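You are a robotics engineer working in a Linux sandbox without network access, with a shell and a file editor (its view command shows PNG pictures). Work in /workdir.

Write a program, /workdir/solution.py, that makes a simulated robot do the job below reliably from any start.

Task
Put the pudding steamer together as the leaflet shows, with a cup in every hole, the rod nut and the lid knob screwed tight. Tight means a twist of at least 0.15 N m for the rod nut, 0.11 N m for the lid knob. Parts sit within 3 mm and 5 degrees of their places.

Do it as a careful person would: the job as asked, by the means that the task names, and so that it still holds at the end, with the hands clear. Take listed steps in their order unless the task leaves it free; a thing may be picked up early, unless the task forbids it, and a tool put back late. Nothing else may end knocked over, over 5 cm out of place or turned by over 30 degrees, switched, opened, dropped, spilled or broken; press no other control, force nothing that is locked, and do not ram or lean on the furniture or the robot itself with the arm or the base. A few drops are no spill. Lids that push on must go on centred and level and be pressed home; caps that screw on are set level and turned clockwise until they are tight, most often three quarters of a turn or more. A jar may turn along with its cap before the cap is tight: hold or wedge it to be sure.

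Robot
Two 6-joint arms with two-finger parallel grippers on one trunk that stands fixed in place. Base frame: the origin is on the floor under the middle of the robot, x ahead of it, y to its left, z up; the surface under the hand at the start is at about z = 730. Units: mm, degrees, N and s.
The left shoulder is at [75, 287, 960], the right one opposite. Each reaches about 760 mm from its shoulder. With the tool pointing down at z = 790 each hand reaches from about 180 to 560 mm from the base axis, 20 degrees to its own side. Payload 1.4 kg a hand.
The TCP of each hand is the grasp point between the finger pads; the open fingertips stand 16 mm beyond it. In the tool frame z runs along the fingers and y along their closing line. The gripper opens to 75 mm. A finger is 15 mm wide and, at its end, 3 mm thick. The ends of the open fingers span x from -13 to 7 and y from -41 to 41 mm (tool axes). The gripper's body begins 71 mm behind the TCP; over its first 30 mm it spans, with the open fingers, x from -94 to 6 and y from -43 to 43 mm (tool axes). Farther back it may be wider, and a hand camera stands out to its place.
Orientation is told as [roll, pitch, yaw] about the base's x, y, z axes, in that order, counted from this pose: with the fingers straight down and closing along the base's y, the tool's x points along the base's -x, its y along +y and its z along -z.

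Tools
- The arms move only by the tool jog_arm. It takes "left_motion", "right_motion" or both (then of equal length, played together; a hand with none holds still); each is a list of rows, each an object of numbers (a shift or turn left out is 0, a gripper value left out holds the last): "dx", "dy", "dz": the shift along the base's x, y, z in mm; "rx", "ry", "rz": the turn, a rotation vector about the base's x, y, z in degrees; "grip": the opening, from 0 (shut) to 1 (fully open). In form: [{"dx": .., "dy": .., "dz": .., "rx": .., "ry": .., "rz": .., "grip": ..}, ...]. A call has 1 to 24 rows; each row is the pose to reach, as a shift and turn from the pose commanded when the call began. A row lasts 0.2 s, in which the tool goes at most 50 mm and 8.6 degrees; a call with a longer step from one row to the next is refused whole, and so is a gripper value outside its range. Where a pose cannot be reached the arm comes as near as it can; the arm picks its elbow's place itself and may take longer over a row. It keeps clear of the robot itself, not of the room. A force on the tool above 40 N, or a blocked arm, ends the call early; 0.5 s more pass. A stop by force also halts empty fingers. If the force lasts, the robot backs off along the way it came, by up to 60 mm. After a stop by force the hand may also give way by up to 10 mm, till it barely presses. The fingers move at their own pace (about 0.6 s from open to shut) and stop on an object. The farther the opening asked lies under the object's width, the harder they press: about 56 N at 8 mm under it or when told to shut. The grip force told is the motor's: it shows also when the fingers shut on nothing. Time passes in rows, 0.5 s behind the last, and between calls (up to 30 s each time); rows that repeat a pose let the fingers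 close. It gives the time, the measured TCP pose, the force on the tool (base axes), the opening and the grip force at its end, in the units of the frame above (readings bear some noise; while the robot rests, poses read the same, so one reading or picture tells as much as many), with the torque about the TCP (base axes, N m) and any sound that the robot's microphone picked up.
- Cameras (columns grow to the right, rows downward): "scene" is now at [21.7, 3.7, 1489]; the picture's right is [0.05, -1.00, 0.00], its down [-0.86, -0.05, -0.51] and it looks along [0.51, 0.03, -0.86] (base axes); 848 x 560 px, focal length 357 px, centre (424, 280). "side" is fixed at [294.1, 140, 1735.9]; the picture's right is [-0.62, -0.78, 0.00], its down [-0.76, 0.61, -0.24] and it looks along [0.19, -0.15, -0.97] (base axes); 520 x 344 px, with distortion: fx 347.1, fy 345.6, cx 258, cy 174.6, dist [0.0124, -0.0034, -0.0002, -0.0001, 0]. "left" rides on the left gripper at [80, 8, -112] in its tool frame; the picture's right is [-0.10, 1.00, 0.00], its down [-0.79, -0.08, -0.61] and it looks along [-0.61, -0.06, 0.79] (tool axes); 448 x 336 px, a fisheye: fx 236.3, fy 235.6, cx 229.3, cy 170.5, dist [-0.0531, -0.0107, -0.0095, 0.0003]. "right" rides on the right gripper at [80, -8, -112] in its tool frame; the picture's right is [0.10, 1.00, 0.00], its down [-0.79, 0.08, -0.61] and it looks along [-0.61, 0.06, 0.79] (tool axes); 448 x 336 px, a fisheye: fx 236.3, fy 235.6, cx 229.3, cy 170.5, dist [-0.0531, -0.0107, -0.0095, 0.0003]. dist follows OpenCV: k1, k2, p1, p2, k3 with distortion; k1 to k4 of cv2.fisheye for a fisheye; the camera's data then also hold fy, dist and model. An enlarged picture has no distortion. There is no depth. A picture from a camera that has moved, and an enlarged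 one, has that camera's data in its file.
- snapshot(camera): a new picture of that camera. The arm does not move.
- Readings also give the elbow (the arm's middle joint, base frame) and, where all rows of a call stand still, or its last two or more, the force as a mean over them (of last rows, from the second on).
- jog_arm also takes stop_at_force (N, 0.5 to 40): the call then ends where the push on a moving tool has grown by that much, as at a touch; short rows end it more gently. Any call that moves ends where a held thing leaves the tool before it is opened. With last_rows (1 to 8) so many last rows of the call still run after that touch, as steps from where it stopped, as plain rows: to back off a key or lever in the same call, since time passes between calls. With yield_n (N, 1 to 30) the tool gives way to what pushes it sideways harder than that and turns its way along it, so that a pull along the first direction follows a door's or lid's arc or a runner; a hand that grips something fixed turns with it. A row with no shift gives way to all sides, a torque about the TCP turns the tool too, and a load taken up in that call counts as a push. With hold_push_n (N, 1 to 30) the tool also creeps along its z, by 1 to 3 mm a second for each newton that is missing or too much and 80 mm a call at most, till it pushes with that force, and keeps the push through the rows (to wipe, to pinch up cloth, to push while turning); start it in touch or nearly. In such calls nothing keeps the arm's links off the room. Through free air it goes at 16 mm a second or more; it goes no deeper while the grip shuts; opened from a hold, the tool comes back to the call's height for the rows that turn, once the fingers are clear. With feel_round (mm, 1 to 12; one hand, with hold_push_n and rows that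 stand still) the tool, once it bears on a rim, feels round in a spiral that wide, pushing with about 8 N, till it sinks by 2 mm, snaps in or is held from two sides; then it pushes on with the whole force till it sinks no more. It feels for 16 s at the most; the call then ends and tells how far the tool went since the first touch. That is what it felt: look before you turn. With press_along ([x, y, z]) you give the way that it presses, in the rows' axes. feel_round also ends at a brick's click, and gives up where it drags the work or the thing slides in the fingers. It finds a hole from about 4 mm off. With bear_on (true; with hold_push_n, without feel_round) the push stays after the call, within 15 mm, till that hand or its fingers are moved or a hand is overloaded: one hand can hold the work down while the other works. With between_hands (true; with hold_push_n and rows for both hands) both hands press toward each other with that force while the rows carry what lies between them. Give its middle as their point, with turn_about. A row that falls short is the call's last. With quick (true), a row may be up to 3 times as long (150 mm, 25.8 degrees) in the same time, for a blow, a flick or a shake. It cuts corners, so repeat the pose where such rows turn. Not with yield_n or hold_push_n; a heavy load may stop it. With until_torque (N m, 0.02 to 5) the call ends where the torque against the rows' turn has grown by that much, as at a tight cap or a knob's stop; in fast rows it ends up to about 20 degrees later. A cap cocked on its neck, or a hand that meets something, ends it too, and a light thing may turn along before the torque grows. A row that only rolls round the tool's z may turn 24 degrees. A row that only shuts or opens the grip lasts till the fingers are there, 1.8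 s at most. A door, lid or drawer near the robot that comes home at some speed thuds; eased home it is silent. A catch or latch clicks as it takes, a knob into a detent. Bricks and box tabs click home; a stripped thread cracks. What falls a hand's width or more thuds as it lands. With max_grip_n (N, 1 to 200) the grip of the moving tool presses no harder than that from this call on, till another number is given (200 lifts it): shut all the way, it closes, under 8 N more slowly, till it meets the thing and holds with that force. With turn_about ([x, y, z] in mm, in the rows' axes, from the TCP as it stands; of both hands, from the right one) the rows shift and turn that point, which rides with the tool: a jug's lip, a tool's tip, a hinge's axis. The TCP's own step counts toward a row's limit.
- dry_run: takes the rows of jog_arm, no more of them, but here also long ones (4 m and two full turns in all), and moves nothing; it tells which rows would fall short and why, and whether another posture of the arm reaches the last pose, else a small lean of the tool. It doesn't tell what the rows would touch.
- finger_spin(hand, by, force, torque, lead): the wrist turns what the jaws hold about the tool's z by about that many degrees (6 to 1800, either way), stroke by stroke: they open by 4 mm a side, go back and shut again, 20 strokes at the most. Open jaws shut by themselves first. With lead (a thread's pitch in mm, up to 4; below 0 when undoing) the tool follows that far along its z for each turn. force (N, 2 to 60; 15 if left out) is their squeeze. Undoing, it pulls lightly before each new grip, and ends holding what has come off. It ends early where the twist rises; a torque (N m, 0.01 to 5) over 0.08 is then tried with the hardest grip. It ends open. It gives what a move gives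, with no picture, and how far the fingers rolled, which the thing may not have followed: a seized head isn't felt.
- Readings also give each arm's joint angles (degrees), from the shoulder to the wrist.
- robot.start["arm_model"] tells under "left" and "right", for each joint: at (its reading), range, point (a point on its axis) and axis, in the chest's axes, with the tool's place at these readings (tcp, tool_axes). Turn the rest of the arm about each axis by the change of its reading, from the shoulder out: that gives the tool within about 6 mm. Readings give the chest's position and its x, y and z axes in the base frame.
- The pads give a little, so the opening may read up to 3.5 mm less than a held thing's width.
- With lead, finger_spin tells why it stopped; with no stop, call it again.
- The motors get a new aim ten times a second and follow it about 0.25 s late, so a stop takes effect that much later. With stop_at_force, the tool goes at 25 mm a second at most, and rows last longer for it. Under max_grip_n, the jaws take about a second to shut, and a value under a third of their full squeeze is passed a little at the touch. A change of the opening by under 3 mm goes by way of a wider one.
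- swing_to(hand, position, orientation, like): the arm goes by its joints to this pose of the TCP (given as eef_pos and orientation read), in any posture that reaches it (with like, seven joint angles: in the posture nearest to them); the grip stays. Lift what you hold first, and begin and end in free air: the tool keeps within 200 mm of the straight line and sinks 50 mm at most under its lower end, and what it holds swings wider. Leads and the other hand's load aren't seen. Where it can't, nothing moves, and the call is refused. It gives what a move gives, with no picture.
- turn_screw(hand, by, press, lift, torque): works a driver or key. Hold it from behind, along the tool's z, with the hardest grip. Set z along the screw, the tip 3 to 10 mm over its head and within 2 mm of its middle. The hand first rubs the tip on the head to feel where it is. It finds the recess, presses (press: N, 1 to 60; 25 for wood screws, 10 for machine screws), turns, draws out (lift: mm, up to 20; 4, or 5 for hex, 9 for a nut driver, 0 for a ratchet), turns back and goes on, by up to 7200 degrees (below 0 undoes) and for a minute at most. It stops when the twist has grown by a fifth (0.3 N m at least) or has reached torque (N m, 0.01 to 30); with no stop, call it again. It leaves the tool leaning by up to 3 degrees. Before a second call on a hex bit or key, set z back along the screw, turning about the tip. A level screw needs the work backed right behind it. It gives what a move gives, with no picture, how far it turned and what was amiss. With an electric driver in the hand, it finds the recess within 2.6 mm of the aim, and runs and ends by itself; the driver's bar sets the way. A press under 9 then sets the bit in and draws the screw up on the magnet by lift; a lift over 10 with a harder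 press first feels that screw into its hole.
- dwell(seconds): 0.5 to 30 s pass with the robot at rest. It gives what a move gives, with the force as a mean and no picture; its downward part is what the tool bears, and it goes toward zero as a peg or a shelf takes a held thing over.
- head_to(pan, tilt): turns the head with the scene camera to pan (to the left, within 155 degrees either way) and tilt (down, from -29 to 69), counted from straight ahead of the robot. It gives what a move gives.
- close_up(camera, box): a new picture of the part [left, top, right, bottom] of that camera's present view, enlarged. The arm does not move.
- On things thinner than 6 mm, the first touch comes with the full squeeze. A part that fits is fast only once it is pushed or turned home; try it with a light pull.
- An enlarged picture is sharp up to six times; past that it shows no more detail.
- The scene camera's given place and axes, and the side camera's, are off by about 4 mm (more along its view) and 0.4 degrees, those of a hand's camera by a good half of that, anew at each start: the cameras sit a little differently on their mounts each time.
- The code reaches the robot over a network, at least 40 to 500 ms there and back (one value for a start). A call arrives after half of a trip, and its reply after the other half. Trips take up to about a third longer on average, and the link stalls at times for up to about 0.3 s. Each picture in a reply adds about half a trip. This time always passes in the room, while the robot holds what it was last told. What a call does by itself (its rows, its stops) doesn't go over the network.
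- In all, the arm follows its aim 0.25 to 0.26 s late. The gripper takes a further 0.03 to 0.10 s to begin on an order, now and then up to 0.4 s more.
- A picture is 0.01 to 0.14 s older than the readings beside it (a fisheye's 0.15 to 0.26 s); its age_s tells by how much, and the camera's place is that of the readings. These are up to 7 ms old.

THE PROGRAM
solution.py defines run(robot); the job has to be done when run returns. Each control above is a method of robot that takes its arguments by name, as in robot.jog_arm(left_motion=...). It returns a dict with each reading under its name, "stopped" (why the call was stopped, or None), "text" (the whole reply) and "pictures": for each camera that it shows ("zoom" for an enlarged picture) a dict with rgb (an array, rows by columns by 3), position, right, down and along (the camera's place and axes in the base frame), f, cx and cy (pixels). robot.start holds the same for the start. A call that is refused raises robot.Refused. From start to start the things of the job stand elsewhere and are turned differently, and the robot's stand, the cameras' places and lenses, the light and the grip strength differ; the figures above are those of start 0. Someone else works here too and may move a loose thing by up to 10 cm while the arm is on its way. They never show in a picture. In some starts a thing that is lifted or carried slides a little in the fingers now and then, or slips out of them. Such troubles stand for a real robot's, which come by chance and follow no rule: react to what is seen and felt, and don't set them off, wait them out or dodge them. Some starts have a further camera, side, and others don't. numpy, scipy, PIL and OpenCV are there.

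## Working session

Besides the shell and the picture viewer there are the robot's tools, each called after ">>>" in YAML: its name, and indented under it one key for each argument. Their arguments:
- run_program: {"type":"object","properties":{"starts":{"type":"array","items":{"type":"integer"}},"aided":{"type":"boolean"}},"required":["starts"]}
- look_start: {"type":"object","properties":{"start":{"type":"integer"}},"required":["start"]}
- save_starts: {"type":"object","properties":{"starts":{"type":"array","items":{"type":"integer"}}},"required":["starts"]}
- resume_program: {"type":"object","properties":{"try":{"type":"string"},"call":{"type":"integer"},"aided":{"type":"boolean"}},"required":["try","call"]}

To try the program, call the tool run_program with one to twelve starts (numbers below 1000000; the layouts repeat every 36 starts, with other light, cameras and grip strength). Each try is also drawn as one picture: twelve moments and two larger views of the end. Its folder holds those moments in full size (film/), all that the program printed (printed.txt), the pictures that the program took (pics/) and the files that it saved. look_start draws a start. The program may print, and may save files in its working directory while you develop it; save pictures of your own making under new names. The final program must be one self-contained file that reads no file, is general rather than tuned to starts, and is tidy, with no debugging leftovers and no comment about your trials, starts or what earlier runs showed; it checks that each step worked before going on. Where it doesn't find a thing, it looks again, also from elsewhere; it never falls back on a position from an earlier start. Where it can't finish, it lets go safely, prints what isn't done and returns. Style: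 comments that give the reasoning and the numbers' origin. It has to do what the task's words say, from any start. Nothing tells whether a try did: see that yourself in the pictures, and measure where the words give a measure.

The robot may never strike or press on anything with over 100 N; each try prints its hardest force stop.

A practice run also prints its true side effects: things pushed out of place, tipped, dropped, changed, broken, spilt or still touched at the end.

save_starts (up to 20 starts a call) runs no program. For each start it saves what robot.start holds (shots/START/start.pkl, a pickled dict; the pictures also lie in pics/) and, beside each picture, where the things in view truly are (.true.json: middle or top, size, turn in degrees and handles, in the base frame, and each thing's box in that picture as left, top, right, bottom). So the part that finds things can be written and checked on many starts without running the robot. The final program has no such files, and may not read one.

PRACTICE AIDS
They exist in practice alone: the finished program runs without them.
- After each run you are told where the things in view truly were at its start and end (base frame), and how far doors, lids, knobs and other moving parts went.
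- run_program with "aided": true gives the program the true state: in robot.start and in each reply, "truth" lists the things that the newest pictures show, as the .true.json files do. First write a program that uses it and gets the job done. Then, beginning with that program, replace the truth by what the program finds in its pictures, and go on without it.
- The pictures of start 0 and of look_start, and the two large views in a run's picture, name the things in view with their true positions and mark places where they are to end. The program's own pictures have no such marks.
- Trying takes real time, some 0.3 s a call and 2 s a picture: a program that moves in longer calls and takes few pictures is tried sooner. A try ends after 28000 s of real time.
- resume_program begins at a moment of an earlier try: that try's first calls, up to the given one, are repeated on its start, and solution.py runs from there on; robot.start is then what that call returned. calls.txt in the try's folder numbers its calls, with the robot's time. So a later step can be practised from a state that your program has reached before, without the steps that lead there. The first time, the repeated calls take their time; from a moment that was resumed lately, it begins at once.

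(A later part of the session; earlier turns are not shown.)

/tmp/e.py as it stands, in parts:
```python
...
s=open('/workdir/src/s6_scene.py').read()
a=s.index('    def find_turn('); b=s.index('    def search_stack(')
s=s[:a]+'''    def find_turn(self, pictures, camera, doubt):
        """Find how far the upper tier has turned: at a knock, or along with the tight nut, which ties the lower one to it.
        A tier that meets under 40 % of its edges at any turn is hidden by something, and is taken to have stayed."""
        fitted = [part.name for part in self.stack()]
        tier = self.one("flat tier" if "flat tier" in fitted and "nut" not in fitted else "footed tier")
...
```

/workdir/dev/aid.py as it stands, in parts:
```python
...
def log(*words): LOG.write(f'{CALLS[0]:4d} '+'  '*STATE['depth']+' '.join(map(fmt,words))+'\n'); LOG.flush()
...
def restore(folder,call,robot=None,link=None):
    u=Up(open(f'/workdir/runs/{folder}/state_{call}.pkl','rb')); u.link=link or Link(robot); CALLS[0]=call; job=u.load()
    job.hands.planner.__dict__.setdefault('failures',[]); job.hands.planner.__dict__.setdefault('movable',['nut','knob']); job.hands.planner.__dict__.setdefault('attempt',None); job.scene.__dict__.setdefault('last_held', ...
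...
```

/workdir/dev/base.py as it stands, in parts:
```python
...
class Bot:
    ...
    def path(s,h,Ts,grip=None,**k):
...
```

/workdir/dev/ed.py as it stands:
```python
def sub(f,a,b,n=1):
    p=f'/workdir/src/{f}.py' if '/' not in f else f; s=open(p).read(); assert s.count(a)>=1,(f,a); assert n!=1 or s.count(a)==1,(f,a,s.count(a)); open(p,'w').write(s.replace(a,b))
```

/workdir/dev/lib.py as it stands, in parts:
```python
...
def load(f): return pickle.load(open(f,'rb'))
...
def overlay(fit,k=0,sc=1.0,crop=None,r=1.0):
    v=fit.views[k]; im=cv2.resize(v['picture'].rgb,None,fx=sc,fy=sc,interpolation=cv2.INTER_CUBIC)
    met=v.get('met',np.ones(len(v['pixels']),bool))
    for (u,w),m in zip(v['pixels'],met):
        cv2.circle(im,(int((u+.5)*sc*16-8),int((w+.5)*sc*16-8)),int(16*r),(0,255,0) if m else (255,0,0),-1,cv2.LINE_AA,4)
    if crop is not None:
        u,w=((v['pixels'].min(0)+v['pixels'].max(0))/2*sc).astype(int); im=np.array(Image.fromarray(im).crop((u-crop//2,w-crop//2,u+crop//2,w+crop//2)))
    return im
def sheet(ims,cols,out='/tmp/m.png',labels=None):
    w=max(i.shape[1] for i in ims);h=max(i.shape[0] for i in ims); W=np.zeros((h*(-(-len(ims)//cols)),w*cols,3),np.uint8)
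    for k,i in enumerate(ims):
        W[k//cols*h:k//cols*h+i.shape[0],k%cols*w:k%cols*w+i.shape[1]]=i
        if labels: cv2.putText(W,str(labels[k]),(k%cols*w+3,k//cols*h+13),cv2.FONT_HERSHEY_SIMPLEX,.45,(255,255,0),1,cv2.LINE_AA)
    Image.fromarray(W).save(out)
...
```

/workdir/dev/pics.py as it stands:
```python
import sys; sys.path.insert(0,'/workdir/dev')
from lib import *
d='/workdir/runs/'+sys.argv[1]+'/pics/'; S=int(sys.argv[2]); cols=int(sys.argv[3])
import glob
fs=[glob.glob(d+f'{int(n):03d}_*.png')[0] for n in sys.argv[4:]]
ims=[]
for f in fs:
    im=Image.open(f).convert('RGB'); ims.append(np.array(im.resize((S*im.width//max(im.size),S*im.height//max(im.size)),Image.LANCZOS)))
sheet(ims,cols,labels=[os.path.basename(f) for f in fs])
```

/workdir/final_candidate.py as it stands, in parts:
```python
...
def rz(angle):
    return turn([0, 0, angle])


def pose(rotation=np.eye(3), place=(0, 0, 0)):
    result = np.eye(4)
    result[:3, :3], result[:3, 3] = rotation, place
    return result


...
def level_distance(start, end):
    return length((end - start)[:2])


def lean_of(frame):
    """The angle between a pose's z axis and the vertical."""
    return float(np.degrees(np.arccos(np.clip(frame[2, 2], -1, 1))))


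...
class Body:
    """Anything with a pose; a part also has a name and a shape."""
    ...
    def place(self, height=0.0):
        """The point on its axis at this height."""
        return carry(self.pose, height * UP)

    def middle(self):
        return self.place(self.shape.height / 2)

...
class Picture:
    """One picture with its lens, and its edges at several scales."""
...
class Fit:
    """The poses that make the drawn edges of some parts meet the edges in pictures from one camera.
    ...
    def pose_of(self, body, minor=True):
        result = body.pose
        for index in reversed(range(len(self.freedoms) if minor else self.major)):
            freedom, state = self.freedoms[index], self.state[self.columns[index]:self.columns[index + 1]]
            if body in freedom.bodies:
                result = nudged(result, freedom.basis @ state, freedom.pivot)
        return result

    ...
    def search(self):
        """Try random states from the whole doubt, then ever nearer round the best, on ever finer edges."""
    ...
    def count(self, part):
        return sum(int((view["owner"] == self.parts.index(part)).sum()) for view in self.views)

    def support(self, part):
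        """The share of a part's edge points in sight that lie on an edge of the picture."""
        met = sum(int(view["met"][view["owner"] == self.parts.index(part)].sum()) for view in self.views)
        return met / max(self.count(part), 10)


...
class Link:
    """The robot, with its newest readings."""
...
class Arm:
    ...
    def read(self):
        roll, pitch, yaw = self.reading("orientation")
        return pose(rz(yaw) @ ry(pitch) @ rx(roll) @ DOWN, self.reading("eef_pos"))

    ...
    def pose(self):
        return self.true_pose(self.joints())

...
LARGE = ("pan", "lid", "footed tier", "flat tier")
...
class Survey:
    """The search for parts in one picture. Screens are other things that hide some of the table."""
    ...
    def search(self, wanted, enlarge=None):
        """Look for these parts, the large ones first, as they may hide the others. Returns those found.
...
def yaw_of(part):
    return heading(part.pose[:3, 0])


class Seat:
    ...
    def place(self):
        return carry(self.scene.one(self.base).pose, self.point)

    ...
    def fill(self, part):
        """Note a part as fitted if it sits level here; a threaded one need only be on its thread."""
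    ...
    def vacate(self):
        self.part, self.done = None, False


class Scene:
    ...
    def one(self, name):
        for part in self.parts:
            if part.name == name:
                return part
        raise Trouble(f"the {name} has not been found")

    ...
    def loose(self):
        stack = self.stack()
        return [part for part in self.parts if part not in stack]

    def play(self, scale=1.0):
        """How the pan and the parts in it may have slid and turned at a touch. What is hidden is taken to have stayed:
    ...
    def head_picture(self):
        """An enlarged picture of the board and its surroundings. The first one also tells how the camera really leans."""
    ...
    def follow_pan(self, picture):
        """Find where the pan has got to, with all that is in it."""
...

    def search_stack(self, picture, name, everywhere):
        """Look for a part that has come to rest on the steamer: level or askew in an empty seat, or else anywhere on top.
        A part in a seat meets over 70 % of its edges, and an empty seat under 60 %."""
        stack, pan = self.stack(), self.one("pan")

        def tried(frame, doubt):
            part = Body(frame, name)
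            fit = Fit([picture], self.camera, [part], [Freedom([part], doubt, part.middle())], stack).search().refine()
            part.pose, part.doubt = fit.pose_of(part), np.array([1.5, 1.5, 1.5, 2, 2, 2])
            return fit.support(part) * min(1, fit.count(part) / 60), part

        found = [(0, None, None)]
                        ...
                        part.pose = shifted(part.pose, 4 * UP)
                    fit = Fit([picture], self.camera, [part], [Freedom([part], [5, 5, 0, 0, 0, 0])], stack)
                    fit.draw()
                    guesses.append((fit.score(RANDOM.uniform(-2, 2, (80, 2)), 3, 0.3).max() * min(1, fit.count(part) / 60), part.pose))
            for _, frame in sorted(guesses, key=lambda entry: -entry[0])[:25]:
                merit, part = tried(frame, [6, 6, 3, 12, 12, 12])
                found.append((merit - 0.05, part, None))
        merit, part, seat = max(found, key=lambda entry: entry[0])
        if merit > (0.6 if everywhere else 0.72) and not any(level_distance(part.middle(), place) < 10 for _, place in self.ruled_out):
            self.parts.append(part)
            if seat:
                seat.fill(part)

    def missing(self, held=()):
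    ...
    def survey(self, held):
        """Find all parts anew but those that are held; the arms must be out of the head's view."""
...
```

```bash
cd /workdir/dev; cat > ghost.py <<'E'
from lib import *
import json,glob
class Replay:
    def __init__(s,d,n): s.d,s.n=d,n
    def get(s):
        f=glob.glob(f'/workdir/runs/{s.d}/pics/{s.n:03d}_*.png')[0]; s.n+=1
        return dict(json.load(open(f[:-3]+'json')),rgb=np.array(Image.open(f).convert('RGB')))
    def snapshot(s,c): return s.get()
    def close_up(s,c,b): return s.get()
def scene_at(d,n,upto,panyaw,footyaw):
    S=Scene(Replay(d,n)); pic=S.head_picture()
    pan=Survey(S,pic,S.camera,[]).search(['pan'])[0]; S.parts=[pan]
    for seat in S.seats[:upto]:
        p=Body(pose(rz(footyaw+90 if 'tier' in seat.name else 0),seat.place()),seat.name); S.parts.append(p); assert seat.fill(p)
    S.link=Replay(d,n); return S
if __name__=='__main__':
    _r=Fit.refine; best=[]
    def refine(self,*a,**k):
        r=_r(self,*a,**k)
        if sys._getframe(1).f_code.co_name=='tried': p=self.parts[0]; best.append((self.support(p),self.count(p),self.pose_of(p)[:3,3],lean_of(self.pose_of(p)),self))
        return r
    Fit.refine=refine; ims=[]
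    for n in (729,746,762,787,796):
        S=scene_at('051_start31',n,10,-99,-96); S.last_held='lid'; best.clear(); t=time.time(); S.survey([])
        if best:
            b=max(best,key=lambda e:e[0]); ims.append(overlay(b[4],0,2,crop=400))
        print(n,best and b[:4],''.join('x' if s.part else '.' for s in S.seats),[(p.name,p.middle().round()) for p in S.loose()],'%.0fs'%(time.time()-t))
    if ims: sheet(ims,3)
E
rm -f /tmp/m.png; python3 ghost.py
```

```text
Traceback (most recent call last):
KeyError: ((1, 1, 3), '<f8')

The above exception was the direct cause of the following exception:

Traceback (most recent call last):
  File "/workdir/dev/ghost.py", line 26, in <module>
    b=max(best,key=lambda e:e[0]); ims.append(overlay(b[4],0,2,crop=400))
                                              ~~~~~~~^^^^^^^^^^^^^^^^^^^
  File "/workdir/dev/lib.py", line 25, in overlay
    u,w=((v['pixels'].min(0)+v['pixels'].max(0))/2*sc).astype(int); im=np.array(Image.fromarray(im).crop((u-crop//2,w-crop//2,u+crop//2,w+crop//2)))
                                                                                ~~~~~~~~~~~~~~~^^^^
TypeError: Cannot handle this data type: (1, 1, 3), <f8
```

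View /tmp/m.png

```text
The path /tmp/m.png does not exist. Please provide a valid path.
```

```bash
cd /workdir/dev; sed -i "s/im=cv2.resize(v\['picture'\].rgb,/im=cv2.resize(np.uint8(np.clip(v['picture'].rgb,0,255)),/" lib.py; rm -f /tmp/m.png; python3 ghost.py
```

```text
729 (0.6896551724137931, 145, array([485.34, -54.36, 795.51]), 6.663132620831171) xxxxxxxxxx.. [('lid', array([498., -55., 839.])), ('knob', array([ 302., -423.,  744.]))] 2s
746 (0.6805555555555556, 144, array([498.14, -55.76, 784.85]), 0.0) xxxxxxxxxx.. [('lid', array([498., -56., 834.])), ('knob', array([ 302., -423.,  744.]))] 2s
762 (0.6805555555555556, 144, array([498.13, -55.5 , 784.97]), 0.0) xxxxxxxxxx.. [('lid', array([498., -56., 834.])), ('knob', array([ 302., -423.,  744.]))] 2s
787 (0.696551724137931, 145, array([485.85, -54.62, 789.02]), 8.152860250638707) xxxxxxxxxx.. [('lid', array([497., -55., 841.])), ('knob', array([ 302., -423.,  744.]))] 2s
796 (0.6758620689655173, 145, array([481.45, -54.1 , 794.93]), 10.08406052877161) xxxxxxxxxx.. [('lid', array([497., -55., 844.])), ('knob', array([ 302., -423.,  744.]))] 2s
```

View /tmp/m.png

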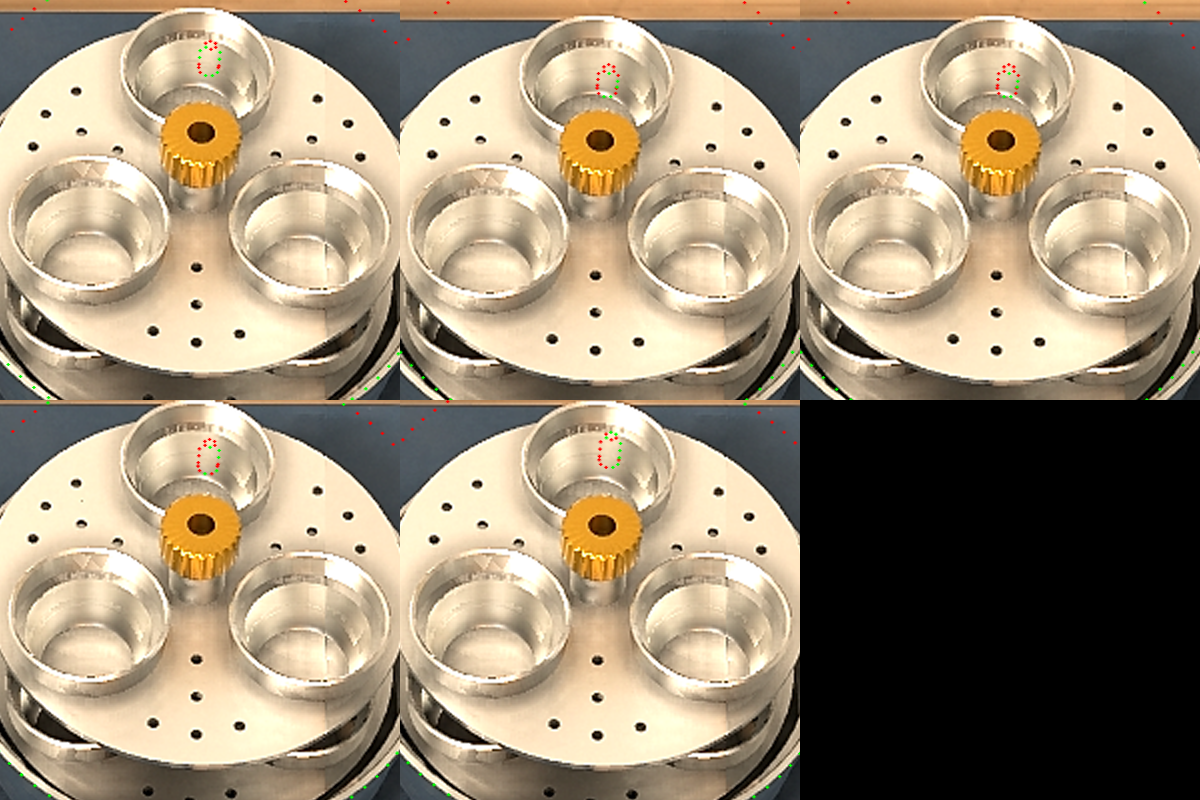

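```bash
cd /workdir/dev; cat ed.py; python3 - <<'E'
from ed import sub
sub('s6_scene','''    def search_stack(self, picture, name, everywhere):
        """Look for a part that has come to rest on the steamer: level or askew in an empty seat, or else anywhere on top.
        A part in a seat meets over 70 % of its edges, and an empty seat under 60 %."""
''','''    def shows_through(self, picture, part):
        """Whether the steamer's edges are seen where a part would hide them. By chance, up to a third of them are met."""
        stack, sums = self.stack(), []
        fit = Fit([picture], self.camera, stack, self.play(2.5)).search().refine()
        for screens in ([], [part]):
            fit.screens = screens
            fit.refine((2,))
            sums.append(np.sum([(fit.support(other) * fit.count(other), fit.count(other)) for other in stack], axis=0))
        met, hidden = sums[0] - sums[1]
        return met > 0.5 * hidden + 10

    def search_stack(self, picture, name, everywhere):
        """Look for a part that has come to rest on the steamer: level or askew in an empty seat, or else anywhere on top.
        A part in a seat meets over 70 % of its edges. So may one that is not there, where they run along the pan's rim."""
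''')
sub('s6_scene','''        if merit > (0.6 if everywhere else 0.72) and not any(level_distance(part.middle(), place) < 10 for _, place in self.ruled_out):
            self.parts.append(part)
            if seat:
                seat.fill(part)
''','''        if merit < (0.6 if everywhere else 0.72) or any(level_distance(part.middle(), place) < 10 for _, place in self.ruled_out):
            return
        if name not in LARGE or not self.shows_through(picture, part):
            self.parts.append(part)
            if seat:
                seat.fill(part)
''')
E
cat > through.py <<'E'
# hidden-edge numbers for large parts, truly present and truly absent
import sys,glob,re,os; sys.path.insert(0,'/workdir/dev'); os.makedirs('/tmp/rs',exist_ok=True); os.chdir('/tmp/rs')
from aid import *
import aid
aid.note=lambda *a:None
def numbers(self,picture,part):
    stack, sums = self.stack(), []
    fit = Fit([picture], self.camera, stack, self.play(2.5)).search().refine()
    for screens in ([], [part]):
        fit.screens = screens; fit.refine((2,))
        sums.append(np.sum([(fit.support(o) * fit.count(o), fit.count(o)) for o in stack], axis=0))
    met,hid=sums[0]-sums[1]; return '%s %d/%d=%.2f'%(part.name,met,hid,met/max(hid,1))
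for d in sorted(sum([glob.glob(f'/workdir/runs/{p}*') for p in sys.argv[1:]],[])):
    if not os.path.exists(d+'/log.txt'): continue
    L=open(d+'/log.txt').read().split('\n')
    for i,l in enumerate(L):
        if '===== take_stock' not in l or int(l.split()[0])==0: continue
        c=int(l.split()[0]); m=next((m for x in L[i:] for m in [re.search(r'\* (\d+_\d+_head_picture)',x)] if m),None)
        if not m or any('=====' in x and int(x.split()[0])==c for x in L[i+1:]): continue
        try: job=restore(os.path.basename(d),c,link=Link.__new__(Link)); a=load(f'{d}/{m[1]}.pkl')
        except Exception as e: continue
        S=job.scene
        if not S.stack() or S.camera is None: continue
        pic=Picture(a['pics'][0]); S.board.pose=a['parts'][0][2]; S.follow_pan(pic); out=[]
        filled=[s for s in S.seats if s.part]; state=''.join('x' if s.part else '.' for s in S.seats)
        nxt=next((s for s in S.seats if not s.part),None)
        if nxt and nxt.name in LARGE: out.append('ABSENT? '+numbers(S,pic,Body(pose(rz(yaw_of(S.one(nxt.base))),nxt.place()),nxt.name)))
        while filled and filled[-1].name not in LARGE and filled[-1].name=='knob':
            s=filled.pop(); S.parts.remove(s.part); s.vacate()
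        if filled and filled[-1].name in LARGE:
            s=filled.pop(); p=s.part; S.parts.remove(p); s.vacate(); out.append('present '+numbers(S,pic,p))
        if out: print(d[-11:],c,state,*out,'|',L[i-1].split('TROUBLE')[-1][:50] if 'TROUBLE' in L[i-1] else '',flush=True)
E
timeout 500 python3 through.py 03 04 2>&1 | tail -70; python3 ghost.py
```

```text
def sub(f,a,b,n=1):
    p=f'/workdir/src/{f}.py' if '/' not in f else f; s=open(p).read(); assert s.count(a)>=1,(f,a); assert n!=1 or s.count(a)==1,(f,a,s.count(a)); open(p,'w').write(s.replace(a,b))
030_start16 894 xxxxxxxxxxxx present lid 54/601=0.09 |  in travel the right arm cannot reach [ 492. -122.
032_start15 67 ............ ABSENT? footed tier 0/0=0.00 |  in travel the right arm stopped: stopped in row 9
032_start15 137 x........... present footed tier 0/0=0.00 |  in travel the right arm stopped: stopped in row 1
032_start15 696 xxxxxxxxxx.. ABSENT? lid 477/669=0.71 |  in slide the left arm stopped: stopped in row 7 (
032_start15 930 xxxxxxxxxxxx present lid 95/652=0.15 | 
032_start16 899 xxxxxxxxxxxx present lid 79/656=0.12 | 
033_start10 813 xxxxxxxxxxxx present lid 57/641=0.09 | 
033_start11 224 xxxxx....... ABSENT? flat tier 231/325=0.71 |  in pull_pan the fingers closed to 13 mm on the fo
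033_start11 599 xxxxxxxxxx.. ABSENT? lid 485/673=0.72 |  in tighten the right arm stopped: stopped in row 
033_start11 620 xxxxxxxxxx.. ABSENT? lid 341/685=0.50 |  in tighten the left arm stopped: stopped in row 3
033_start11 956 xxxxxxxxxxxx present lid 94/656=0.14 | 
033_start12 864 xxxxxxxxxxxx present lid 80/635=0.13 | 
/033_start3 823 xxxxxxxxxxxx present lid 76/636=0.12 | 
034_start14 777 xxxxxxxxxxxx present lid 84/631=0.13 | 
034_start17 894 xxxxxxxxxxxx present lid 94/651=0.14 | 
034_start18 898 xxxxxxxxxxxx present lid 114/671=0.17 | 
034_start19 819 xxxxxxxxxxxx present lid 86/646=0.13 | 
035_start17 596 xxxxxxxxxx.. ABSENT? lid 181/652=0.28 | 
035_start17 919 xxxxxxxxxxxx present lid 76/644=0.12 | 
041_start41 795 xxxxxxxxxxxx present lid 93/631=0.15 | 
041_start75 798 xxxxxxxxxxxx present lid 95/633=0.15 | 
041_start77 817 xxxxxxxxxxxx present lid 77/653=0.12 | 
041_start82 235 xxxxxx...... present flat tier 32/362=0.09 |  in look_at the cup is not where it was expected: 
041_start82 811 xxxxxxxxxxxx present lid 70/604=0.12 | 
042_start41 577 xxxxxxxxxx.. ABSENT? lid 501/685=0.73 |  in slide the left arm stopped: stopped in row 4 (
042_start41 598 xxxxxxxxxx.. ABSENT? lid 469/666=0.70 |  in slide the right arm stopped: stopped in row 4 
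042_start41 617 xxxxxxxxxx.. ABSENT? lid 459/675=0.68 |  in slide the left arm stopped: stopped in row 4 (
042_start41 636 xxxxxxxxxx.. ABSENT? lid 441/675=0.65 |  in slide the right arm stopped: stopped in row 4 
042_start41 656 xxxxxxxxxx.. ABSENT? lid 426/679=0.63 |  in slide the left arm stopped: stopped in row 4 (
042_start41 677 xxxxxxxxxx.. ABSENT? lid 431/669=0.64 |  in slide the right arm stopped: stopped in row 4 
042_start41 696 xxxxxxxxxx.. ABSENT? lid 439/690=0.64 |  in slide the left arm stopped: stopped in row 4 (
042_start41 716 xxxxxxxxxx.. ABSENT? lid 428/691=0.62 |  in slide the left arm stopped: stopped in row 4 (
042_start41 735 xxxxxxxxxx.. ABSENT? lid 442/682=0.65 |  in slide the right arm stopped: stopped in row 5 
042_start41 754 xxxxxxxxxx.. ABSENT? lid 430/690=0.62 |  in slide the left arm stopped: stopped in row 4 (
042_start41 773 xxxxxxxxxx.. ABSENT? lid 424/691=0.61 |  in slide the right arm stopped: stopped in row 4 
043_start41 603 xxxxxxxxxx.. ABSENT? lid 517/686=0.75 |  in bear the right arm stopped: stopped in row 1 (
043_start41 630 xxxxxxxxxx.. ABSENT? lid 490/684=0.72 |  in bear the left arm stopped: stopped in row 1 (l
043_start41 653 xxxxxxxxxx.. ABSENT? lid 457/667=0.69 |  in bear the right arm stopped: stopped in row 1 (
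043_start41 677 xxxxxxxxxx.. ABSENT? lid 449/662=0.68 |  in bear the left arm stopped: stopped in row 1 (l
043_start41 700 xxxxxxxxxx.. ABSENT? lid 402/662=0.61 |  in bear the right arm stopped: stopped in row 1 (
043_start41 726 xxxxxxxxxx.. ABSENT? lid 429/662=0.65 |  in bear the left arm stopped: stopped in row 1 (l
043_start41 750 xxxxxxxxxx.. ABSENT? lid 432/662=0.65 |  in bear the right arm stopped: stopped in row 1 (
043_start41 774 xxxxxxxxxx.. ABSENT? lid 443/674=0.66 |  in bear the left arm stopped: stopped in row 1 (l
043_start41 798 xxxxxxxxxx.. ABSENT? lid 420/662=0.63 |  in bear the right arm stopped: stopped in row 1 (
043_start41 822 xxxxxxxxxx.. ABSENT? lid 418/663=0.63 |  in bear the left arm stopped: stopped in row 1 (l
043_start41 846 xxxxxxxxxx.. ABSENT? lid 438/666=0.66 |  in bear the left arm stopped: stopped in row 1 (l
043_start41 871 xxxxxxxxxx.. ABSENT? lid 440/666=0.66 |  in bear the right arm stopped: stopped in row 1 (
044_start41 606 xxxxxxxxxx.. ABSENT? lid 498/675=0.74 |  in screw the right arm stopped: stopped in row 3 
044_start41 632 xxxxxxxxxx.. ABSENT? lid 499/688=0.73 |  in screw the left arm stopped: stopped in row 2 (
044_start41 658 xxxxxxxxxx.. ABSENT? lid 476/677=0.70 |  in screw the right arm stopped: stopped in row 3 
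45_start113 72 x........... present footed tier 0/0=0.00 |  in travel the right arm stopped: stopped in row 1
45_start113 223 xxxxx....... ABSENT? flat tier 250/372=0.67 |  in look_at the flat tier is not where it was expe
45_start113 838 xxxxxxxxxxxx present lid 83/643=0.13 | 
045_start42 225 xxxxxx...... present flat tier 40/346=0.12 |  in look_at the cup is not where it was expected: 
045_start42 821 xxxxxxxxxxxx present lid 108/648=0.17 | 
045_start44 838 xxxxxxxxxxxx present lid 87/655=0.13 | 
045_start47 831 xxxxxxxxxxxx present lid 118/655=0.18 | 
047_start22 223 xxxxx....... ABSENT? flat tier 261/358=0.73 |  in travel the right arm cannot reach [ 591. -188.
047_start22 707 xxxxxxxxxx.. ABSENT? lid 414/667=0.62 |  in look_at the lid is not where it was expected: 
047_start22 766 xxxxxxxxxx.. ABSENT? lid 53/666=0.08 |  in put the lid sits 6 mm off its seat and leans b
047_start56 647 xxxxxxxxxx.. ABSENT? lid 381/623=0.61 |  in see_stack the pan is not where it was expected
047_start56 903 xxxxxxxxxxxx present lid 74/653=0.11 | 
047_start57 891 xxxxxxxxxxxx present lid 107/627=0.17 | 
047_start59 211 xxxxx....... ABSENT? flat tier 260/362=0.72 |  in pick the flat tier has left the fingers
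047_start59 212 xxxxx....... ABSENT? flat tier 262/362=0.72 |  in slide the right arm stopped: stopped in row 1 
047_start59 878 xxxxxxxxxxxx present lid 100/656=0.15 | 
048_start22 766 xxxxxxxxxx.. ABSENT? lid 56/662=0.08 | 
048_start22 849 xxxxxxxxxx.. ABSENT? lid 381/657=0.58 |  in put the lid has swung in the fingers, and may 
048_start22 1174 xxxxxxxxxxxx present lid 85/675=0.13 | 
049_start22 958 xxxxxxxxxxxx present lid 68/657=0.10 | 
729 (0.6896551724137931, 145, array([485.34, -54.36, 795.51]), 6.663132620831171) xxxxxxxxxx.. [('lid', array([532., 159., 790.])), ('knob', array([ 302., -423.,  744.]))] 4s
746 (0.6896551724137931, 145, array([485.75, -54.71, 789.15]), 8.180126259117838) xxxxxxxxxx.. [('lid', array([532., 159., 790.])), ('knob', array([ 302., -423.,  744.]))] 4s
762 (0.6853146853146853, 143, array([497.88, -55.28, 790.58]), 0.0) xxxxxxxxxx.. [('lid', array([532., 159., 790.])), ('knob', array([ 302., -423.,  744.]))] 4s
787 (0.6597222222222222, 144, array([498.19, -55.59, 784.96]), 0.0) xxxxxxxxxx.. [('lid', array([532., 159., 790.])), ('knob', array([ 302., -423.,  744.]))] 4s
796 (0.7034482758620689, 145, array([484.73, -54.74, 790.33]), 10.290321613107995) xxxxxxxxxx.. [('lid', array([532., 159., 790.])), ('knob', array([ 302., -423.,  744.]))] 4s
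```

```bash
cd /workdir/dev; python3 - <<'E'
from ed import sub
sub('s6_scene','''would hide them. By chance, up to a third of them are met."""''','''would hide them. Behind a real one, under a fifth are met by chance."""''')
sub('s6_scene','return met > 0.5 * hidden + 10','return met > 0.25 * hidden + 10')
E
cat > ghost2.py <<'E'
import sys,glob,re,os; sys.path.insert(0,'/workdir/dev'); os.makedirs('/tmp/rs',exist_ok=True); os.chdir('/tmp/rs')
from lib import *
from ghost import *
_r=Fit.refine; best=[]
def refine(self,*a,**k):
    r=_r(self,*a,**k)
    if sys._getframe(1).f_code.co_name=='tried': p=self.parts[0]; best.append(self.support(p)*min(1,self.count(p)/60))
    return r
Fit.refine=refine
for d in sorted(sum([glob.glob(f'/workdir/runs/{p}*') for p in sys.argv[1:]],[])):
    d=os.path.basename(d); ns=[int(os.path.basename(f).split('_')[0]) for f in glob.glob(f'/workdir/runs/{d}/pics/*_scene.png')]; ns=sorted(n for n in ns if n>0)
    S=Scene(Replay(d,ns[0])); pic=S.head_picture(); S.parts=Survey(S,pic,S.camera,[]).search(['pan']); best.clear(); S.search_stack(pic,'footed tier',False)
    print(d,'%.2f'%max(best),len(S.parts),ns,flush=True)
E
python3 ghost2.py 046 050 051
```

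```text
046_start20 0.22 1 [5, 165, 179, 374, 971]
046_start21 0.27 1 [4, 820]
046_start22 0.21 1 [5, 103, 418, 963]
046_start23 0.22 1 [5, 854]
050_start24 0.21 1 [5, 254, 740, 997]
050_start25 0.21 1 [5, 927]
050_start26 0.20 1 [5, 332, 942]
050_start27 0.21 1 [5, 816]
051_start28 0.20 1 [5, 424, 876]
051_start29 0.25 1 [5, 814]
051_start30 0.22 1 [5, 940]
051_start31 0.21 1 [5, 729, 746, 762, 787, 796, 1051]
```

```bash
cd /workdir; sed -n 260,548p src/s8_hands.py
```

```text
            for depth in (8,) if aside > 5 else (10, 14):
                arm.slide(aim(shift - depth * UP), 5.0)
                if aside < 5 and height() < (-2.6 if threaded else -4):
                    if threaded:
                        look(1, top)
                    if height() < -1.8:
                        return shift * [1, 1, 0]
                if height() > -1:  # any lower, it may be only the joints' friction that holds it up
                    break
            if error is None:
                error = float(np.clip(height(), -3.5, 3.5))
            arm.slide(aim(shift + 5 * UP), 5.0)
            if count:  # the touch may have moved the part in the fingers, or the steamer
                look(1, top)
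        raise Trouble(f"the {arm.held.name} does not go into its place")

    @staticmethod
    def lower(arm, aim, shift, seat):
        """Lower the held part from its last gate till it barely touches its seat: a push would also shove it aside.
        Where it sticks on the way, the hand circles a little; if that does not help, its own weight may."""
        def height():
            return carry(arm.pose(), arm.held.place())[2] - seat.place()[2]

        for _ in range(6):
            goal = max(height() - 22, -2)  # 22 mm beyond a stop, the arm presses with about 15 N
            arm.slide(aim(shift + goal * UP), 8.0)
            stuck = height() > goal + 8
            if height() < 4 or (stuck and seat.name == "cup"):  # a cup's taper guides it, and circling would turn its tier
                return
            if stuck:
                arm.follow(arm.postures([aim(shift + 2 * toward(angle) + (height() - 6) * UP) for angle in range(0, 720, 60)]))

    def put(self, arm, seat):
        """Bring the held part to its seat, let it go, and see that it sits."""
        held, gates = arm.held, HANDLING[seat.name].gates
        threaded = seat.name in THREADS

        def delivery():
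            yaw = self.planner.delivery(arm, held.pose, seat, reserve=False)[1]
            if yaw is None:
                raise Trouble(f"the {seat.name} cannot be brought to its seat as it is held")
            return yaw

        def aim(shift, angle=0):
            return pose(rz(yaw + angle), seat.target() + shift) @ inverse(held.pose)

        def look(play, gate):
            below = carry(pose(place=seat.place() + (gate - 12) * UP), held.shape.skin)
            pictures = self.pictures(arm, np.r_[carry(arm.pose(), held.skin()), below])
            self.inspect_held(arm, pictures)
            base = self.scene.one(seat.base)
            fit = self.locate(arm, pictures, self.scene.play(play))
            if fit.count(base) > 20 and fit.support(base) < 0.35:
                raise Trouble(f"the {seat.base} is not where it was seen")

        yaw, hover = delivery(), gates[0][0] + HOVER
        self.travel(arm, aim((hover + RUN_UP) * UP))
        arm.land(aim(hover * UP), 3.0, 2)
        look(2, gates[0][0])
        if seat.yaws() is not None or not arm.reaches(aim(hover * UP), aim(0 * UP), margin=1):
            yaw = delivery()
        for top, play in gates:
            arm.land(aim((top + 4.5) * UP), 2 * play, 3, held.place())
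            before = held.place()
            look(1, top)
            if seat.name == "lid" and top < gates[0][0] and length(held.place() - before) > 4:  # it has 6 mm of room round the tiers
                arm.follow(arm.postures([aim(rise * UP) for rise in np.linspace(top + 8, hover, 8)]), 8.0)
                raise Trouble("the lid has swung in the fingers, and may have pushed the tiers")
            shift = self.pass_gate(arm, aim, look, top, play, threaded)
        height = gates[0][0] - 5 if threaded else 0
        try:
            if threaded:
                arm.follow(arm.postures([aim(shift + height * UP, -angle) for angle in np.linspace(0, FIRST_TURN, 10)]),
                           press=THREADS[seat.name].push)
            else:
                self.lower(arm, aim, shift, seat)
        finally:  # drawn back from here, the part might take the steamer along
            part = self.let_go(arm, pose(rz(yaw), seat.target() + height * UP), narrow_opening(seat.name))
        seat.part = part  # if it has dragged the steamer along, the two have moved as one
        try:
            self.look_at(arm, part, [1.5, 1.5, 1.5, 1, 1, 2], 1.5)
        finally:
            seat.vacate()
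        if not seat.fill(part):
            raise Trouble(f"the {part.name} sits {length(part.place() - seat.place()):.0f} mm off its seat "
                          f"and leans by {lean_of(part.pose):.0f} degrees")

    # ---- screwing ----

    def screw(self, seat):
        """Run a threaded part down in clockwise strokes, watching the gap under it close, then tighten it."""
        part, thread, height = seat.part, THREADS[seat.name], HANDLING[seat.name].height
        arm, pitch, half = self.planner.strokes(part)
        outward = heading(part.place() - arm.shoulder)

        def tool(aside, rise=0):
            return pinching(part.place(height + rise), tool_axes(outward + aside, pitch))

        def arc(start, end, rise=0):
            return arm.postures([tool(aside, rise) for aside in np.linspace(start, end, 2 + int(abs(end - start) / 10))])

        self.approach(arm, part, inverse(tool(half)) @ part.pose)
        advance, gaps, push = thread.pitch * half / 180, [], thread.firm_push
        while len(gaps) < 15 + 10 / advance:
            gaps.append(part.place()[2] - seat.place()[2])
            stalled = len(gaps) > 8 and np.mean(gaps[-8:-5]) - np.mean(gaps[-3:]) < advance
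            if stalled and gaps[-1] > 2.5:
                if gaps[0] - gaps[-1] < 1.5 and gaps[-1] > HANDLING[seat.name].gates[0][0] - 7.5:
                    seat.vacate()  # it has never caught, and can be lifted off
                raise Trouble(f"the {seat.name} does not run down its thread, and stands {gaps[-1]:.0f} mm high")
            firm = stalled or gaps[-1] < 1.0
            arm.slide(tool(half))
            self.pinch(arm, seat.name, 200 if firm else 18)
            end, twist = -half, 0
            if firm:
                end, twist = self.tighten(arm, tool, half, push, thread.twist)
                push = min(push + 2 * (twist > thread.twist), thread.firm_push + 5)
            else:
                arm.follow(arc(half, end), press=thread.push)
            part.pose = shifted(part.pose, -min(advance, max(gaps[-1], 0)) * UP)
            arm.slide(tool(end))
            arm.grip(HANDLING[seat.name].width + 13)
            arm.follow(arc(end, half, 3) + arm.postures([tool(half)]))
            if firm and seat.name == "nut":
                self.scene.find_turn(self.pictures(arm), Body(arm.pose() @ arm.mount), 2)
            self.look_at(arm, part, [0, 0, 1, 0, 0, 0], 1.5 if firm else 1)
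            if twist > thread.twist + TWIST_MARGIN and part.place()[2] - seat.place()[2] < 2:
                seat.done = True
                arm.slide(tool(half, 40), 8.0)
                return
        raise Trouble(f"the {seat.name} does not come tight")

    @staticmethod
    def tighten(arm, tool, half, push, wanted):
        """One stroke in short steps, pressing hard. Returns where it ended, and the twist as a median of its last four steps."""
        arm.slide(tool(half), press=push)
        twists = [0] * 3
        for aside in np.arange(half - 10, -half - 1, -10):
            arm.follow(arm.postures([tool(aside)]), press=push)
            twists.append(arm.reading("torque")[2])
            if np.median(twists[-4:]) > wanted + TWIST_MARGIN:
                break
        return aside, np.median(twists[-4:])

    # ---- moving the stack ----

    def stack_grip(self, move):
        """The handle for the tiers, which is their rod or the nut on it, and an arm and a hold that can make this step with them."""
        fitted = {part.name: part for part in self.scene.stack()}
        handle = fitted.get("nut", fitted["footed tier"])
        rise = 13 * ("flat tier" in fitted and "nut" not in fitted)  # the flat tier's hub leaves only the rod's end free

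        def strain(option):
            tools = [nudged(handle.pose, share * move) @ inverse(option[1]) for share in (0.5, 1)]
            return max(self.planner.strain(option[0], tool, narrow_opening(handle.name), 40, spare=self.scene.stack()) for tool in tools)

        for _, (arm, hold) in self.planner.grips(handle, strain, rise=rise):
            return handle, arm, hold
        raise Trouble("no arm can move the tiers")

    def take_stack(self, move):
        handle, arm, hold = self.stack_grip(move)
        self.approach(arm, handle, hold)
        self.pinch(arm, handle.name, 200)
        return arm

    def leave_stack(self, arm, play, press=0.0):
        arm.grip(arm.opening() + 12, press=press)
        arm.slide(shifted(arm.pose(), 35 * UP), 8.0)
        self.see_stack(arm, play)

    def inspect_stack(self):
        handle, arm, hold = self.stack_grip(np.zeros(6))
        self.make_way(arm)
        self.travel(arm, shifted(handle.pose @ inverse(hold), 35 * UP), wide_opening(handle.name))
        self.see_stack(arm, 2)

    def see_stack(self, arm, play):
        """Look at the pan and the tiers. Tiers that stand on their feet meet two thirds or more of their
        edges as drawn; those that have caught on the pan's ledge lean by 4 degrees or more, and meet under half."""
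        pan, tier = self.scene.one("pan"), self.scene.one("footed tier")
        load, pictures = self.scene.load_of(tier), self.pictures(arm, pan.skin())
        fit = self.locate(arm, pictures, self.scene.play(play))
        if any(fit.support(part) < 0.6 for part in load if part.name.endswith("tier") and fit.count(part) > 60):
            fit = self.locate(arm, pictures, self.scene.play(play) + [Freedom(load, [2, 2, 3, 4, 4, 0], tier.middle())])
        if fit.support(pan) < 0.45:
            raise Trouble("the pan is not where it was expected")
        if lean_of(tier.pose) < 2:
            self.scene.move_load(tier, pose(rz(yaw_of(tier)), np.r_[tier.middle()[:2], self.scene.seats[0].place()[2]]))

    def pull_pan(self, pull):
        """Slide the pan over the board by the footed tier, which bears against its wall."""
        arm = self.take_stack(np.r_[pull, 0, 0, 0])
        start, pan = arm.pose(), self.scene.one("pan")
        try:
            arm.slide(shifted(start, pull), 10.0, press=2)
            arm.slide(shifted(start, pull - arm.miss()[:3] * [1, 1, 0]), 10.0, press=2)  # the drag holds the hand back
        finally:
            self.scene.move_load(pan, shifted(pan.pose, (arm.pose() - start)[:3, 3] * [1, 1, 0]))
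            pan.pose[:2, 3] = (self.scene.one("footed tier").place() - 3 * unit(pull))[:2]  # it trails by the tier's play
        arm.slide(arm.pose())
        self.leave_stack(arm, 3)

    def tiers_off(self):
        """The step that stands the tiers in the pan's middle and, once the nut is on, turns them as the leaflet shows
        them: with a cup square to the handles. That turn is clockwise, so as not to undo the nut."""
        tier, pan = self.scene.one("footed tier"), self.scene.one("pan")
        angle = wrap(yaw_of(pan) + 30 - yaw_of(tier) + 22, 60) - 22 if any(part.name == "nut" for part in self.scene.stack()) else 0
        return step_between(tier.pose, pose(rz(yaw_of(tier) + angle), self.scene.seats[0].place()))

    def shift_tiers(self, arm):
        """Take the weight off the pinched tiers and stand them in their place. They have to stay below the pan's ledge,
        8 mm up, or they may catch on it; so the hand only bobs by 4 mm, to loosen its joints, till it sees them there."""
        tier = self.scene.one("footed tier")
        start, step = arm.pose(), self.tiers_off()
        weight = sum(0.9 if part.name.endswith("tier") else 0.15 for part in self.scene.load_of(tier))  # in N, by the force readings
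        # Tiers that have caught on the ledge are drawn off it before they sink.
        tools = [nudged(start, step * ([share] * 2 + [share ** 8] + [share] * 3), tier.place()) for share in np.linspace(0, 1, 9)]
        arm.follow(arm.postures([shifted(tool, 2 * UP) for tool in tools]), press=-weight)
        self.scene.move_load(tier, nudged(tier.pose, step))
        for _ in range(6):
            arm.follow(arm.postures([shifted(tools[-1], rise * UP) for rise in (2.5, 2.5, 0.5, -1.5)]), press=-weight)
            self.see_stack(arm, 1.5)
            off = self.tiers_off()
            if (length(off[:2]) < 0.8 and abs(off[5]) < 2) or lean_of(tier.pose) > 2:
                break
            arm.aim = nudged(arm.aim, -0.7 * off * [1, 1, 0, 0, 0, 1])
        self.leave_stack(arm, 1.5, -weight)

    def centre_tiers(self, tolerance):
        def within(distance, angle):
            return length(self.tiers_off()[:2]) < distance and length(self.tiers_off()[3:]) < angle

        for _ in range(4):
            if within(tolerance, 3):
                return
            arm = self.take_stack(self.tiers_off())
            self.see_stack(arm, 1.5)
            self.shift_tiers(arm)
        if not within(tolerance + 0.8, 4):
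            raise Trouble(f"the tiers stand {length(self.tiers_off()[:2]):.1f} mm off the pan's middle "
                          f"and lean by {lean_of(self.scene.one('footed tier').pose):.0f} degrees")

    def line_up_tiers(self):
        """Turn the flat tier till its cups are over those below. It turns freely on the rod, and a cup serves as its crank."""
        tier, out_of_line = self.scene.one("flat tier"), self.scene.out_of_line
        for _ in range(4):
            if abs(out_of_line()) < OUT_OF_LINE:
                return
            cup, arm, hold = self.planner.crank(out_of_line())
            self.approach(arm, cup, hold)
            self.pinch(arm, "cup", HANDLING["cup"].squeeze)
            for _ in range(5):
                self.see_stack(arm, 2)
                start, angle = arm.true_pose(arm.target), out_of_line()
                if abs(angle) < OUT_OF_LINE / 2:
                    break
                arm.follow(arm.postures([turned(start, rz(share * angle), tier.place()) for share in (0.25, 0.5, 0.75, 1)]), 5.0)
                self.scene.move_load(tier, turned(tier.pose, rz(angle), tier.place()))
            self.leave_stack(arm, 2)
        if abs(out_of_line()) > OUT_OF_LINE + 1:
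            raise Trouble(f"the flat tier is {abs(out_of_line()):.0f} degrees out of line with the footed tier")

    # ---- after trouble ----

    @staticmethod
    def loosen(arm):
        """Forget a part that has left the fingers, and let go of what has to stay where it is."""
        if arm.held and abs(arm.opening() - HANDLING[arm.held.name].width) < 4.5:
            return
        arm.held = None
        if arm.pose()[2, 3] < TABLE + 190:
            arm.slide(arm.pose())
            arm.grip(min(arm.opening() + 10, 66) if arm.reading("gripper_force") > 3 else arm.opening())

    def put_aside(self, arm):
        """Put what an arm holds down on the board, upright if it can."""
        if not arm.held:
            return
        spots = self.planner.spots(arm, arm.held.name, [])
        for lying in (False, True):
            for move in self.planner.set_downs(arm, arm.held.name, arm.held.pose, spots, lying):
                return self.set_down(move)
        raise Trouble(f"there is no room to put the {arm.held.name} down")

    def let_go_if_low(self, arm):
        """Release a part that has been stopped on its way down: it then rests on whatever stopped it."""
        if arm.held and carry(arm.pose(), arm.held.skin())[:, 2].min() < TABLE + 60:
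            self.let_go(arm, arm.pose() @ arm.held.pose, wide_opening(arm.held.name))
```

```bash
cd /workdir/dev; rm -f /tmp/m.png; L=$(ls ../runs/051_start28/pics | grep -E '(left|right|scene).png' | awk -F_ '$1>385 && $1<470 {print $1}' | tr '\n' ' '); echo $L; python3 pics.py 051_start28 300 4 $L; python3 - <<'E'
import json,glob
for f in sorted(glob.glob('/workdir/runs/051_start28/pics/4[0-2]*_[lr]*.json')): print(f[-14:],json.load(open(f))['position'])
E
grep -n "cannot reach" -B8 -A3 ../src/s4_arm.py; grep -n "def land" -A28 ../src/s4_arm.py
```

```text
390 394 400 404 416 424 432 436 447 457 468
400_right.json [440.9, -94.5, 954.7]
404_right.json [439.8, -95.5, 932.5]
416_right.json [439.9, -95.7, 924.5]
201-                aims.append(self.chain(joints + lead)[0])
202-            self.target = end
203-        # The last pose goes twice, to be at rest for a picture; none is taken under a hard push.
204-        self.send(aims + aims[-1:] * int(press < 10), grip, **options)
205-
206-    def postures(self, goals):
207-        postures = [self.joints_for(goal) for goal in goals]
208-        if any(joints is None for joints in postures):
209:            raise Trouble(f"the {self.name} arm cannot reach {np.round(goals[-1][:3, 3])}")
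210-        return postures
211-
212-    @staticmethod
237:    def land(self, goal, tolerance=1.5, tries=4, point=(0, 0, 0)):
238-        """Bring a point of the tool to rest at its goal in free air. Returns by how far it missed, sideways.
239-        Each try arrives from above, as the joints only get over their sticking with a run-up."""
240-        end, above = self.postures([goal, shifted(goal, 8 * UP)])
241-        run_up = np.where(above - end < -0.1, -1, 1) * np.maximum(abs(above - end), 2.5 * FRICTION_LAG)
242-        for attempt in range(tries):
243-            self.follow([end + run_up, end + run_up, end + run_up / 2, end], 7.0)
244-            gap = carry(self.pose(), point) - carry(goal, point)
245-            if length(gap) > (12 if attempt else 30):
246-                raise Trouble(f"the {self.name} hand is held up {length(gap):.0f} mm from its goal")
247-            if length(gap[:2]) < tolerance and abs(gap[2]) < 1 + tolerance:
248-                break
249-            self.trim(1.0 if length(gap) > 2.5 else 0.6)
250-        return length(gap[:2])
251-
252-    def grip(self, opening, force=200.0, press=0.0):
253-        """Open or shut the fingers, in a row of their own, which lasts till they are there. Before that, the
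254-        command gives up its lead, or the jolt would let the joints creep on."""
255-        self.send([self.chain(self.target + press * self.give(self.target))[0]] * 3, opening, max_grip_n=force)
```

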